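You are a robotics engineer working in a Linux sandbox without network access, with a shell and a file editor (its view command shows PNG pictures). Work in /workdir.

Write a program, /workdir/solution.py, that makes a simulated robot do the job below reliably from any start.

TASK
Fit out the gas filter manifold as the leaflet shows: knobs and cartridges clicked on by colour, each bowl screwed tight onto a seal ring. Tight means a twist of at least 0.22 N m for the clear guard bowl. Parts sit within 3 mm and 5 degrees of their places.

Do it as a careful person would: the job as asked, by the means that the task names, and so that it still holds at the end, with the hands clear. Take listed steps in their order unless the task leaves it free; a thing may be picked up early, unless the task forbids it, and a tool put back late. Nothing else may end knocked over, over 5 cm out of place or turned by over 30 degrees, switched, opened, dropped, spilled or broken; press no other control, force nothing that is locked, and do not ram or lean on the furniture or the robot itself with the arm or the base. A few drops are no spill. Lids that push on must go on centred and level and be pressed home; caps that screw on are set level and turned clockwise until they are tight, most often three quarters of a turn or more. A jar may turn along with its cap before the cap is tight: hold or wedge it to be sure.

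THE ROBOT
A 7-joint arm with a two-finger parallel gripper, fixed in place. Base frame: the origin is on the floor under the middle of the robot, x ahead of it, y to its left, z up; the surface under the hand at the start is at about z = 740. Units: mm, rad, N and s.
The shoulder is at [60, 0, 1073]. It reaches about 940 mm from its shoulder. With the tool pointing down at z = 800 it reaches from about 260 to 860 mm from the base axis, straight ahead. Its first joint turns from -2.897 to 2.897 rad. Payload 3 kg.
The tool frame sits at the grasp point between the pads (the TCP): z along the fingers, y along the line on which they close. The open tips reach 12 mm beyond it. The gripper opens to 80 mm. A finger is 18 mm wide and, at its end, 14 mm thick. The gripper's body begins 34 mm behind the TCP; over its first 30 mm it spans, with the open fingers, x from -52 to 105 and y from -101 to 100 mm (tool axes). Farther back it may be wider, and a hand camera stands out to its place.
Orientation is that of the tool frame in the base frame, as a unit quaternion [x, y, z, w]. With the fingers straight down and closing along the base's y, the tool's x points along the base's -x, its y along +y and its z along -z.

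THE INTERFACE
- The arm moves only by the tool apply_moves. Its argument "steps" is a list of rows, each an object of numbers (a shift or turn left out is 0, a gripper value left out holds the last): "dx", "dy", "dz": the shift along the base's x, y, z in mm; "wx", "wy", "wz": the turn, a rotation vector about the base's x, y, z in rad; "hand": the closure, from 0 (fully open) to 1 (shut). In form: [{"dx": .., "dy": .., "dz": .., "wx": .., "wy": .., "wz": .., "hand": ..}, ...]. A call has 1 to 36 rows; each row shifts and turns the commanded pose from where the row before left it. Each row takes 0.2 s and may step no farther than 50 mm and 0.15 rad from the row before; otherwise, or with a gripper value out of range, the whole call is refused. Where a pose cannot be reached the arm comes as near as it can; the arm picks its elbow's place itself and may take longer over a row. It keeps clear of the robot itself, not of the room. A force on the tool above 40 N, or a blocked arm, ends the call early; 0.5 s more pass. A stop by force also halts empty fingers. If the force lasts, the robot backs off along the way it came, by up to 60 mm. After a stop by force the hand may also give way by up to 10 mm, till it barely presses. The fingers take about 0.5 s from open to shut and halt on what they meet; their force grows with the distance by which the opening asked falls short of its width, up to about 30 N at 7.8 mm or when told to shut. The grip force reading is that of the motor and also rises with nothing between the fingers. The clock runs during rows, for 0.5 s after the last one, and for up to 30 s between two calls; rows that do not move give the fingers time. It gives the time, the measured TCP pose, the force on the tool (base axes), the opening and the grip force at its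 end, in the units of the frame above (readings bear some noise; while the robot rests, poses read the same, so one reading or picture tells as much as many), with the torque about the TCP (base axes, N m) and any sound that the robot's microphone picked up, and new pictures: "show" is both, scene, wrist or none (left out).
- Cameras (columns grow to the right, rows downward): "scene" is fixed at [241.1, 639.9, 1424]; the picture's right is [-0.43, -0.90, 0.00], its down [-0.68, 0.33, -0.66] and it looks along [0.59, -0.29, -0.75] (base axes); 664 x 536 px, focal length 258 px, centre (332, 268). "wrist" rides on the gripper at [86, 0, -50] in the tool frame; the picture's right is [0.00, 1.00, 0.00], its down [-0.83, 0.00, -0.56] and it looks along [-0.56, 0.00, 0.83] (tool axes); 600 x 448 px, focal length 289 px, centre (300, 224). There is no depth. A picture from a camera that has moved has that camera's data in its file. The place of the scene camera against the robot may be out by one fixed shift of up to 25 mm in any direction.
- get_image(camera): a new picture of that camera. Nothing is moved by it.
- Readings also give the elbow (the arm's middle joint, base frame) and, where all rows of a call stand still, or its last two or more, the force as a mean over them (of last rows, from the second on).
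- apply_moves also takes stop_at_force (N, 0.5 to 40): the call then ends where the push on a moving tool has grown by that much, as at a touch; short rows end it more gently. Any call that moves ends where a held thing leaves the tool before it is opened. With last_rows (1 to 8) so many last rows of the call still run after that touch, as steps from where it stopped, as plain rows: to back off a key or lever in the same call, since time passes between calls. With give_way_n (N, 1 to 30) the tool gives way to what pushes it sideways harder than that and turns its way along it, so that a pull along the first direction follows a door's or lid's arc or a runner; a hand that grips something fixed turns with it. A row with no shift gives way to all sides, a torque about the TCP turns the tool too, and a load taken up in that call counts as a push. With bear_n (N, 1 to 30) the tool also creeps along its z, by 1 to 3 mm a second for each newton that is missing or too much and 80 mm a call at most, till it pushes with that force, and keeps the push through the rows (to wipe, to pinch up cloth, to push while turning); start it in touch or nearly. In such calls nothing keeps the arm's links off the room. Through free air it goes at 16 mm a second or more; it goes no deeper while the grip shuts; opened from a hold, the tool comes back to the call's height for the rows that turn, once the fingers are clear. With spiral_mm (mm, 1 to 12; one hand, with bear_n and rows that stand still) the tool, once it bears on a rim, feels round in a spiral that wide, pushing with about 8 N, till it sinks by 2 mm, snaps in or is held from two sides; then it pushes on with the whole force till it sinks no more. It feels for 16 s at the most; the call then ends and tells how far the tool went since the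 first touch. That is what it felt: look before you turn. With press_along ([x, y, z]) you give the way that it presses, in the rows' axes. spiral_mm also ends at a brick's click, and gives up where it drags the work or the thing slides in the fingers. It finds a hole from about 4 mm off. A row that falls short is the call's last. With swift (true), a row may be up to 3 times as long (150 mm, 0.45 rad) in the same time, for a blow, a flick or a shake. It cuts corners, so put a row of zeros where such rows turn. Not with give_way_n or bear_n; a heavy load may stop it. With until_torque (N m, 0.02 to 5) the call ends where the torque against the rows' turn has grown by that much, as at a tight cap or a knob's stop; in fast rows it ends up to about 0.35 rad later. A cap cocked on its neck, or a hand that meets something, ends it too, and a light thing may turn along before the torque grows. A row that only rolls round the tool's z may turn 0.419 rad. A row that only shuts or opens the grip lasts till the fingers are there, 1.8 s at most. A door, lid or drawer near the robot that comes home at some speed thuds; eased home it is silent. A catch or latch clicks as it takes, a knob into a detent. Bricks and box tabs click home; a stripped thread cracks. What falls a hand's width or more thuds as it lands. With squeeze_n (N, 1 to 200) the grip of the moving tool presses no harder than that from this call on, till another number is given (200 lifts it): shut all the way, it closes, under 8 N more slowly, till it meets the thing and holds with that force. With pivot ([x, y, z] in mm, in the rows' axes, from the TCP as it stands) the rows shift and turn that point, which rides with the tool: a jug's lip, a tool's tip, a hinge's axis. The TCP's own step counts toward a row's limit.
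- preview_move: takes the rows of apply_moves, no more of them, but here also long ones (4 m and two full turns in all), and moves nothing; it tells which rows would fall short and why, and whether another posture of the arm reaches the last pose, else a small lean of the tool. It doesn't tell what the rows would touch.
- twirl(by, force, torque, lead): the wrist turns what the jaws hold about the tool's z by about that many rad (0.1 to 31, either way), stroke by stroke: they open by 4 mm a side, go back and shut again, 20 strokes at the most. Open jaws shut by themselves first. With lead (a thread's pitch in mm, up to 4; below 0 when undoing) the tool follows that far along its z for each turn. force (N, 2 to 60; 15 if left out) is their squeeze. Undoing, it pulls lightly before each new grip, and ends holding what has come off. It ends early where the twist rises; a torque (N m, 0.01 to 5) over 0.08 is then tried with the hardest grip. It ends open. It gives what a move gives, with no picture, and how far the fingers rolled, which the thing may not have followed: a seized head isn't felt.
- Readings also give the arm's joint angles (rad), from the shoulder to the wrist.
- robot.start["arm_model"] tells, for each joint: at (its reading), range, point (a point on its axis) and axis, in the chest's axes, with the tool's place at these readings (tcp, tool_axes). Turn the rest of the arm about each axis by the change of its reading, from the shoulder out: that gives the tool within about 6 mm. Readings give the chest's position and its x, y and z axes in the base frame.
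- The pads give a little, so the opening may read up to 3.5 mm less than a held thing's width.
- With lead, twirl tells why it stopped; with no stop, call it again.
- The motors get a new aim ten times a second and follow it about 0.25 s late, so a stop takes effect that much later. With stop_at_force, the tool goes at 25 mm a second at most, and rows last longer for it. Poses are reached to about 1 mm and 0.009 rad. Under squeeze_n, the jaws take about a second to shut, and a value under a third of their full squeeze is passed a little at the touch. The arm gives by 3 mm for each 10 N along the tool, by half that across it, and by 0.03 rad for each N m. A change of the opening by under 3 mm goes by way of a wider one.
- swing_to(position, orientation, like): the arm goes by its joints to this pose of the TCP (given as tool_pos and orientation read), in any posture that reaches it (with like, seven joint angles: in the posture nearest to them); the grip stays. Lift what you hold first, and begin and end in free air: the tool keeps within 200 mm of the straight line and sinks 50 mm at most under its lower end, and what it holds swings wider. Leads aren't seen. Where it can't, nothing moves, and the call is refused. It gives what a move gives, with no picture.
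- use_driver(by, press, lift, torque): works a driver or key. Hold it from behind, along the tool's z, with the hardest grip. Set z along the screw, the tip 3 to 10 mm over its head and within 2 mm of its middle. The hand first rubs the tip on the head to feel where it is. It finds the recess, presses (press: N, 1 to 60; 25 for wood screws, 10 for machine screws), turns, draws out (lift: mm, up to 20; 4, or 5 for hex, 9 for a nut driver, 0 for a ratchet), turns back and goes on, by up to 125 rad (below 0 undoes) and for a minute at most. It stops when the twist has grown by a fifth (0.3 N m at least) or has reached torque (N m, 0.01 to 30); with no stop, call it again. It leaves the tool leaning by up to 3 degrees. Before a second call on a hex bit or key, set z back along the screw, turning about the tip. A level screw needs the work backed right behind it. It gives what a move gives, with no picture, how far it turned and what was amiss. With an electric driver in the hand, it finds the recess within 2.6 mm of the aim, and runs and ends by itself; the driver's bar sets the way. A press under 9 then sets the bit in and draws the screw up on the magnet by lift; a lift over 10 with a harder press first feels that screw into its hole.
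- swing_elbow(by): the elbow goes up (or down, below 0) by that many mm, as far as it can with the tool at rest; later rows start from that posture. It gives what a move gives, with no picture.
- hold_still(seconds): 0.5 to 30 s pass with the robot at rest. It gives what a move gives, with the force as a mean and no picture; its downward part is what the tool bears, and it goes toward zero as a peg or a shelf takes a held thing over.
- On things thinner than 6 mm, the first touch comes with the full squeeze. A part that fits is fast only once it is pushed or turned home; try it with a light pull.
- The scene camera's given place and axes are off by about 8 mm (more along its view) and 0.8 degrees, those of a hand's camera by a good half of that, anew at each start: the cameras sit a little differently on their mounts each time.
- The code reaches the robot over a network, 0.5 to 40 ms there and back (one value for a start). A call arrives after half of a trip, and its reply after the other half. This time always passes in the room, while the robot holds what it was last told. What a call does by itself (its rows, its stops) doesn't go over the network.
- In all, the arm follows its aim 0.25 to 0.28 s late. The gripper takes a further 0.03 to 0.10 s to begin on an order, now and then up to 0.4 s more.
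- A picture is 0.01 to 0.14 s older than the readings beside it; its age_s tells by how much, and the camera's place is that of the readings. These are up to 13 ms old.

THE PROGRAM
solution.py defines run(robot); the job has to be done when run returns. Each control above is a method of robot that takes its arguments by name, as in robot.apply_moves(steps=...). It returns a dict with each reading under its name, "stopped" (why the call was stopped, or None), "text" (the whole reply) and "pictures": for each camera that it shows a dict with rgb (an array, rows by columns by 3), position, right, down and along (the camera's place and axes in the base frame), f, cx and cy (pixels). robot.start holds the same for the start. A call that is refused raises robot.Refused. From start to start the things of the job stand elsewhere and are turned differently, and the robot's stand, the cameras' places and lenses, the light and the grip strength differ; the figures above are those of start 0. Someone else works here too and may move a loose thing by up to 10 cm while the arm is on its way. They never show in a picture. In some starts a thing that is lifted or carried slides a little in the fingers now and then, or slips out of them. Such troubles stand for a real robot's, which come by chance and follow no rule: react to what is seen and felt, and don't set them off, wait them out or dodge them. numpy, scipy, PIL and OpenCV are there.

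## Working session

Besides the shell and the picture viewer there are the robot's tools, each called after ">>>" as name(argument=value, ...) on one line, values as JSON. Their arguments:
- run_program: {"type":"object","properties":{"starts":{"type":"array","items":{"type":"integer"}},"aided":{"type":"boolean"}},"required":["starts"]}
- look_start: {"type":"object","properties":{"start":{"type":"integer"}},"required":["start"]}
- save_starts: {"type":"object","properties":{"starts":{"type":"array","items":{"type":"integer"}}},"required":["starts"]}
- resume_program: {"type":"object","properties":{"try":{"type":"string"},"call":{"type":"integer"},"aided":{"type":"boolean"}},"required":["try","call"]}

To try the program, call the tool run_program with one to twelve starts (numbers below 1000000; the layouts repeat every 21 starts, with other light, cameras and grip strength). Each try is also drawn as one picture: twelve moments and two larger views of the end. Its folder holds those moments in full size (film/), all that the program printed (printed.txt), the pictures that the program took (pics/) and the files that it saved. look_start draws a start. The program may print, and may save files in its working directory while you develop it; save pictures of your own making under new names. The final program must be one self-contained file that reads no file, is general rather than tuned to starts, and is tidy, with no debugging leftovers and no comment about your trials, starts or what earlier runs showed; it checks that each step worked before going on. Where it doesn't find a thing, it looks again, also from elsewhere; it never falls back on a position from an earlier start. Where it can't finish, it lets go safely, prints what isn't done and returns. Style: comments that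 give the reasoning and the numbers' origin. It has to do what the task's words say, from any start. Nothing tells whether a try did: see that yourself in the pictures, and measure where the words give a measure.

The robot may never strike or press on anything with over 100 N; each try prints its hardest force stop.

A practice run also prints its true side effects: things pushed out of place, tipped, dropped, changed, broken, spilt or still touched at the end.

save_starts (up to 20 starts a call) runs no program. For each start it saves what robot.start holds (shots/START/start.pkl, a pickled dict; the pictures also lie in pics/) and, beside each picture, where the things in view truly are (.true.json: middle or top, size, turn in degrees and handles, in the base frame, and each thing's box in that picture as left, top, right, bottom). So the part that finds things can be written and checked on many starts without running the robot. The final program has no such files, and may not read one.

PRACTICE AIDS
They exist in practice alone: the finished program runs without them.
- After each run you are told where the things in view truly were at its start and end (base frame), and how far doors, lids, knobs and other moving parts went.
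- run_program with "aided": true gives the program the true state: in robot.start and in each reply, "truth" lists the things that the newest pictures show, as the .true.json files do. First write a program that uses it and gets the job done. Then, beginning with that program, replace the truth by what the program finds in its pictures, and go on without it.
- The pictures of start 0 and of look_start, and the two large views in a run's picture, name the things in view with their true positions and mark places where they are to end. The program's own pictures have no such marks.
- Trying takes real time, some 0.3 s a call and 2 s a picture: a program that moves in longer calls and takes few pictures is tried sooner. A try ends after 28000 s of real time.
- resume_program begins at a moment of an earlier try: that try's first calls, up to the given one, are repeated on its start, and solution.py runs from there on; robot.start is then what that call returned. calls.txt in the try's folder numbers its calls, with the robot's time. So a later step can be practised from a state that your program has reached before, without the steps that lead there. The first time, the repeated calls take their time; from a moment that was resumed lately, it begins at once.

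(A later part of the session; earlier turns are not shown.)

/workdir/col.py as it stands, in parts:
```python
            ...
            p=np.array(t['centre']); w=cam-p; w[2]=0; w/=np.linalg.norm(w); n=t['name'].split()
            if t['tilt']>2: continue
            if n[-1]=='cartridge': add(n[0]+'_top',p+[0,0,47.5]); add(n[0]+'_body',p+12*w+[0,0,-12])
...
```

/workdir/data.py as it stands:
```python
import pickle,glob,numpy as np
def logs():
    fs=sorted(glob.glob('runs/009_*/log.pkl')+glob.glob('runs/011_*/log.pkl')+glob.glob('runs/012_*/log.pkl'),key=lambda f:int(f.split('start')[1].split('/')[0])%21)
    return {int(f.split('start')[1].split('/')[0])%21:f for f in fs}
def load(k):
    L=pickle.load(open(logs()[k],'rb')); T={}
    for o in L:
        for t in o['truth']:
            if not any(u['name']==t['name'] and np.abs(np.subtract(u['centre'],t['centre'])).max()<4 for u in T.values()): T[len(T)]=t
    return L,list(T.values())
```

```bash
cd /workdir; sed -i "s/t\['tilt'\]>2/t.get('tilt',0)>2/" col.py; python3 col.py; python3 - <<'E'
from data import *
import collections
C=collections.Counter()
for k in range(21):
    L,T=load(k)
    for t in T:
        C[t['name']]+=1
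        if 'tilt' not in t: print(k,t)
print(C)
E
```

```text
top          387 -0.10 -0.05 -0.01  0.01  0.06 | -0.10 -0.03  0.01  0.05  0.08 |  5.02  5.17  5.29  5.40  5.50
table        1229 -0.29 -0.23 -0.18 -0.13  0.08 | -0.03  0.07  0.12  0.17  0.20 |  4.54  4.80  4.94  5.03  5.17
ring         310 -0.13 -0.06 -0.02  0.02  0.04 | -0.07 -0.03  0.02  0.07  0.12 |  3.19  3.77  4.07  4.30  4.68
pedestal     304 -0.13 -0.07 -0.04  0.00  0.03 | -0.06 -0.01  0.04  0.08  0.12 |  4.56  4.64  4.72  4.82  4.92
blue_side    84 -0.60 -0.55 -0.43 -0.16  0.01 |  0.00  0.18  0.55  0.65  0.70 |  3.58  3.83  4.15  4.67  4.94
knobdisc     248 -0.59 -0.18 -0.02  0.08  0.57 | -0.56 -0.28 -0.01  0.04  0.38 |  4.57  4.83  5.29  5.47  5.57
orange_side  92 -0.04  0.20  0.59  0.69  0.76 | -1.04 -0.87 -0.57 -0.08  0.08 |  3.71  4.01  4.36  4.79  5.02
board        413 -0.14 -0.08 -0.03  0.01  0.04 | -0.07 -0.01  0.03  0.09  0.13 |  4.37  4.56  4.69  4.80  4.87
blue_top     80 -0.54 -0.50 -0.42 -0.33 -0.24 |  0.45  0.51  0.58  0.64  0.66 |  4.46  4.58  4.75  4.89  5.05
blue_body    91 -0.23 -0.20 -0.07  0.00  0.04 | -0.04  0.03  0.08  0.16  0.25 |  3.34  3.48  3.72  3.98  4.54
orange_top   76  0.45  0.50  0.60  0.64  0.69 | -0.93 -0.83 -0.72 -0.58 -0.45 |  4.58  4.73  4.85  4.94  5.06
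orange_body  84  0.20  0.24  0.31  0.35  0.41 | -0.72 -0.64 -0.54 -0.41 -0.26 |  4.37  4.49  4.60  4.77  4.85
green_side   83 -1.04 -0.93 -0.71 -0.27 -0.09 | -0.65 -0.59 -0.39  0.00  0.13 |  3.75  3.85  4.21  4.68  4.91
captop       189 -0.10 -0.04  0.00  0.03  0.08 | -0.10 -0.04  0.01  0.06  0.10 |  4.10  4.16  4.31  4.53  4.72
capside      212 -0.19 -0.12 -0.06  0.00  0.06 | -0.08  0.01  0.06  0.12  0.16 |  3.31  3.43  3.59  4.05  4.71
collar       290 -0.27 -0.19 -0.08 -0.01  0.03 | -0.07  0.01  0.08  0.16  0.21 |  3.93  4.12  4.31  4.69  5.32
green_body   95 -0.49 -0.43 -0.37 -0.31 -0.06 | -0.49 -0.44 -0.36 -0.25 -0.12 |  3.97  4.16  4.39  4.58  4.92
green_top    84 -0.88 -0.82 -0.74 -0.59 -0.47 | -0.64 -0.57 -0.50 -0.39 -0.27 |  4.35  4.48  4.62  4.80  4.96
table [[104, 132, 151], [114, 138, 161], [113, 128, 140], [113, 140, 162], [151, 177, 193], [115, 148, 176], [111, 135, 155], [101, 120, 140], [125, 143, 157], [118, 142, 159], [111, 138, 167], [117, 146, 174], [89, 105, 111], [109, 128, 143], [111, 133, 147], [101, 138, 172], [103, 134, 160], [107, 132, 149], [100, 119, 129], [120, 135, 139], [101, 124, 139]]
top [[185, 191, 193], [188, 190, 196], [186, 187, 187], [196, 202, 207], [203, 208, 206], [188, 201, 210], [190, 192, 196], [183, 183, 186], [192, 194, 196], [189, 190, 186], [183, 190, 202], [192, 199, 209], [158, 153, 140], [190, 183, 182], [194, 192, 185], [177, 197, 215], [182, 198, 210], [177, 180, 179], [180, 177, 169], [204, 192, 174], [181, 186, 182]]
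board [[92, 99, 104], [94, 98, 106], [101, 104, 106], [96, 101, 107], [104, 104, 104], [105, 114, 124], [95, 99, 103], [91, 93, 96], [112, 111, 112], [103, 109, 112], [101, 107, 121], [107, 113, 122], [83, 81, 77], [95, 95, 99], [98, 102, 100], [94, 109, 123], [90, 101, 112], [93, 98, 101], [94, 94, 93], [106, 102, 94], [90, 94, 95]]
0 {'name': 'teal t-shirt', 'centre': [1008.0, 441.0, 794.0], 'corners': [[898.0, 406.0, 759.0], [1102.0, 362.0, 809.0], [1123.0, 518.0, 757.0], [909.0, 512.0, 756.0]], 'top_z': 891.0}
1 {'name': 'teal t-shirt', 'centre': [958.0, 391.0, 794.0], 'corners': [[848.0, 356.0, 759.0], [1052.0, 312.0, 809.0], [1073.0, 468.0, 757.0], [859.0, 461.0, 756.0]], 'top_z': 891.0}
2 {'name': 'teal t-shirt', 'centre': [958.0, 341.0, 794.0], 'corners': [[848.0, 306.0, 759.0], [1052.0, 262.0, 809.0], [1073.0, 418.0, 757.0], [859.0, 412.0, 756.0]], 'top_z': 891.0}
3 {'name': 'teal t-shirt', 'centre': [958.0, 341.0, 794.0], 'corners': [[848.0, 306.0, 759.0], [1052.0, 262.0, 809.0], [1073.0, 418.0, 757.0], [859.0, 411.0, 756.0]], 'top_z': 891.0}
5 {'name': 'teal t-shirt', 'centre': [507.0, 918.0, 794.0], 'corners': [[455.0, 816.0, 759.0], [629.0, 929.0, 809.0], [534.0, 1054.0, 757.0], [387.0, 898.0, 756.0]], 'top_z': 891.0}
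6 {'name': 'teal t-shirt', 'centre': [1008.0, 441.0, 794.0], 'corners': [[898.0, 406.0, 759.0], [1102.0, 362.0, 809.0], [1123.0, 518.0, 757.0], [909.0, 511.0, 756.0]], 'top_z': 891.0}
7 {'name': 'teal t-shirt', 'centre': [1008.0, 391.0, 794.0], 'corners': [[898.0, 356.0, 759.0], [1102.0, 312.0, 809.0], [1123.0, 468.0, 757.0], [909.0, 462.0, 756.0]], 'top_z': 891.0}
9 {'name': 'teal t-shirt', 'centre': [1008.0, 391.0, 794.0], 'corners': [[898.0, 356.0, 759.0], [1102.0, 312.0, 809.0], [1123.0, 468.0, 757.0], [909.0, 462.0, 756.0]], 'top_z': 891.0}
10 {'name': 'teal t-shirt', 'centre': [578.0, 989.0, 794.0], 'corners': [[525.0, 887.0, 759.0], [700.0, 1000.0, 809.0], [605.0, 1125.0, 757.0], [458.0, 969.0, 756.0]], 'top_z': 891.0}
11 {'name': 'teal t-shirt', 'centre': [1008.0, 341.0, 794.0], 'corners': [[898.0, 306.0, 759.0], [1102.0, 262.0, 809.0], [1123.0, 418.0, 757.0], [909.0, 411.0, 756.0]], 'top_z': 891.0}
12 {'name': 'teal t-shirt', 'centre': [472.0, 954.0, 794.0], 'corners': [[419.0, 851.0, 759.0], [594.0, 964.0, 809.0], [499.0, 1089.0, 757.0], [352.0, 934.0, 756.0]], 'top_z': 891.0}
13 {'name': 'teal t-shirt', 'centre': [958.0, 441.0, 794.0], 'corners': [[848.0, 406.0, 759.0], [1052.0, 362.0, 809.0], [1073.0, 518.0, 757.0], [859.0, 511.0, 756.0]], 'top_z': 891.0}
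16 {'name': 'teal t-shirt', 'centre': [1008.0, 391.0, 794.0], 'corners': [[898.0, 356.0, 759.0], [1102.0, 312.0, 809.0], [1123.0, 468.0, 757.0], [909.0, 461.0, 756.0]], 'top_z': 891.0}
18 {'name': 'teal t-shirt', 'centre': [958.0, 441.0, 794.0], 'corners': [[848.0, 406.0, 759.0], [1052.0, 362.0, 809.0], [1073.0, 518.0, 757.0], [859.0, 511.0, 756.0]], 'top_z': 891.0}
19 {'name': 'teal t-shirt', 'centre': [472.0, 954.0, 794.0], 'corners': [[419.0, 851.0, 759.0], [594.0, 964.0, 809.0], [499.0, 1089.0, 757.0], [352.0, 934.0, 756.0]], 'top_z': 891.0}
20 {'name': 'teal t-shirt', 'centre': [1008.0, 391.0, 794.0], 'corners': [[898.0, 356.0, 759.0], [1102.0, 312.0, 809.0], [1123.0, 468.0, 757.0], [909.0, 462.0, 756.0]], 'top_z': 891.0}
Counter({'black seal ring': 63, 'clear guard bowl': 63, 'blue valve knob': 21, 'blue oil cartridge': 21, 'orange valve knob': 21, 'orange water cartridge': 21, 'green valve knob': 21, 'green oxygen cartridge': 21, 'cartridge board': 21, 'filter manifold': 21, 'gas filter leaflet': 21, 'bowl board': 21, 'teal t-shirt': 16, 'white laundry tub': 2})
```

```bash
cd /workdir; cat > sheet.py <<'E'
import sys
from data import *
from PIL import Image, ImageDraw
def sheet(ims,cols,sc=1,out='v/a.png',labels=None):
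    w=int(max(i.shape[1] for i in ims)*sc); h=int(max(i.shape[0] for i in ims)*sc)
    W=Image.new('RGB',(w*cols,h*((len(ims)+cols-1)//cols)))
    for k,a in enumerate(ims):
        im=Image.fromarray(np.ascontiguousarray(a)); im=im.resize((int(a.shape[1]*sc),int(a.shape[0]*sc)),Image.LANCZOS)
        if labels: ImageDraw.Draw(im).text((3,3),str(labels[k]),fill=(255,255,0))
        W.paste(im,((k%cols)*w,(k//cols)*h))
    W.save(out)
if __name__=='__main__':
    ims=[];lab=[]
    for k in map(int,sys.argv[1].split(',')):
        L,T=load(k)
        for i in map(int,sys.argv[2].split(',')): ims.append(L[i]['pictures']['wrist']['rgb'][::-1,::-1]); lab.append((k,i))
    sheet(ims,int(sys.argv[3]),float(sys.argv[4]),labels=lab)
E
python3 sheet.py 12,19,18,20 -13,-7,-3,-1 4 0.8
```

```text
(no output)
```

View /workdir/v/a.png

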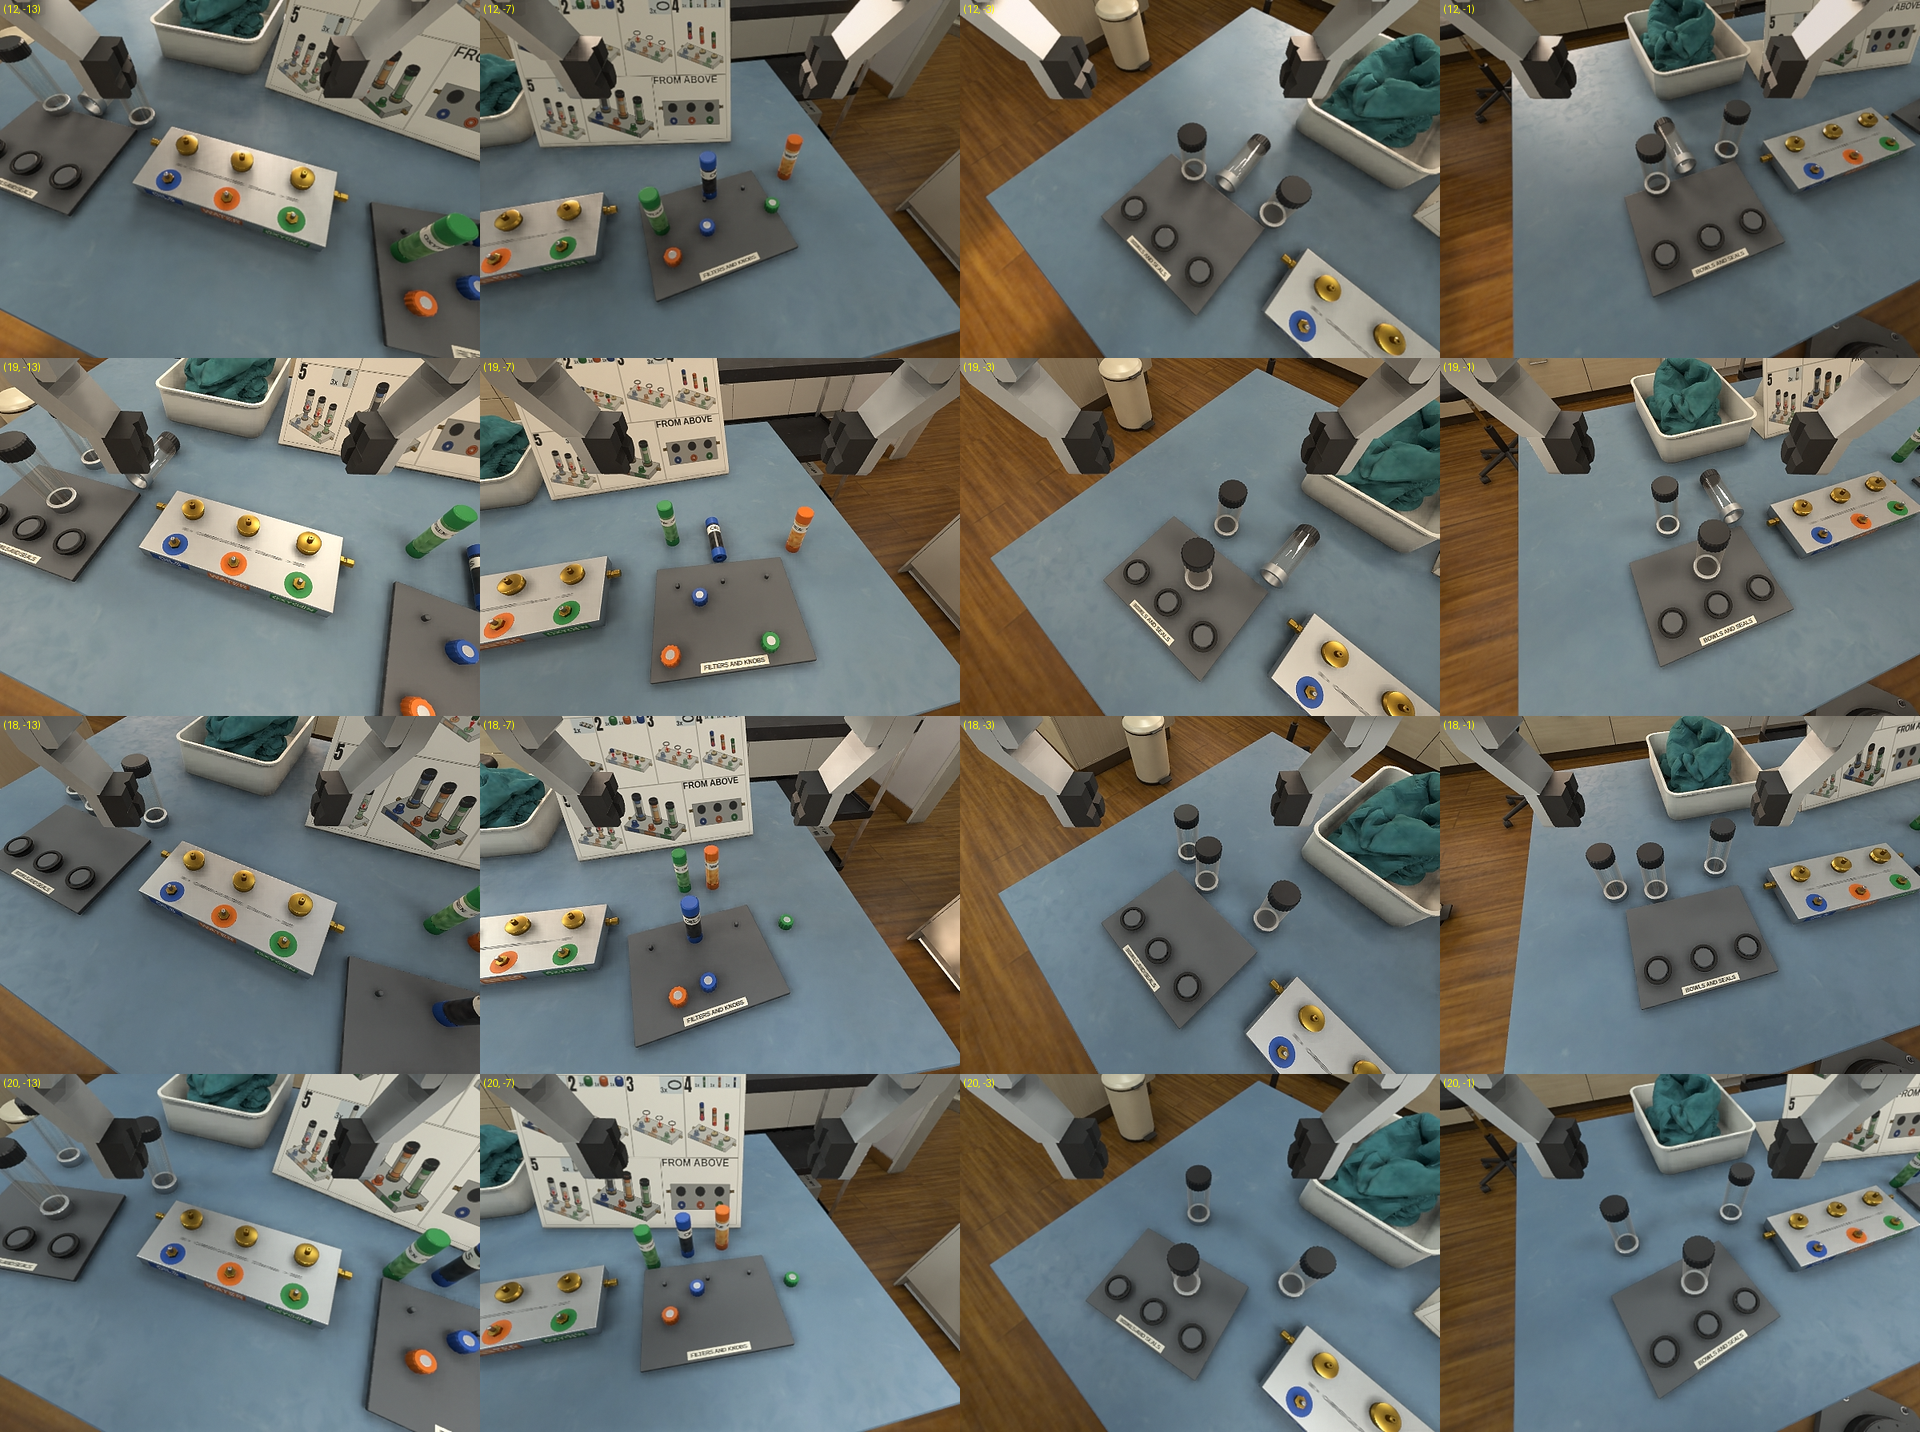

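```bash
cd /workdir; python3 - <<'E'
import pickle,numpy as np,cv2
from sheet import sheet
L=pickle.load(open('runs/005_start1/log.pkl','rb'))
def c(i,x,y,w=130,h=100,g=1.0):
    a=L[i]['pictures']['wrist']['rgb'][::-1,::-1][y:y+h,x:x+w]; a=np.clip(255*(a/255.)**g,0,255).astype(np.uint8); return cv2.resize(a,(520,400),interpolation=cv2.INTER_CUBIC)
sheet([c(17,90,280,g=.6),c(8,0,340,g=.6),c(9,470,320),c(15,350,280),c(17,200,140,195,150,g=.7),c(8,0,190,g=.8),c(16,400,280,208,160),c(15,230,160,195,150),c(1,0,330,g=.6)],3)
E
```

```text
(no output)
```

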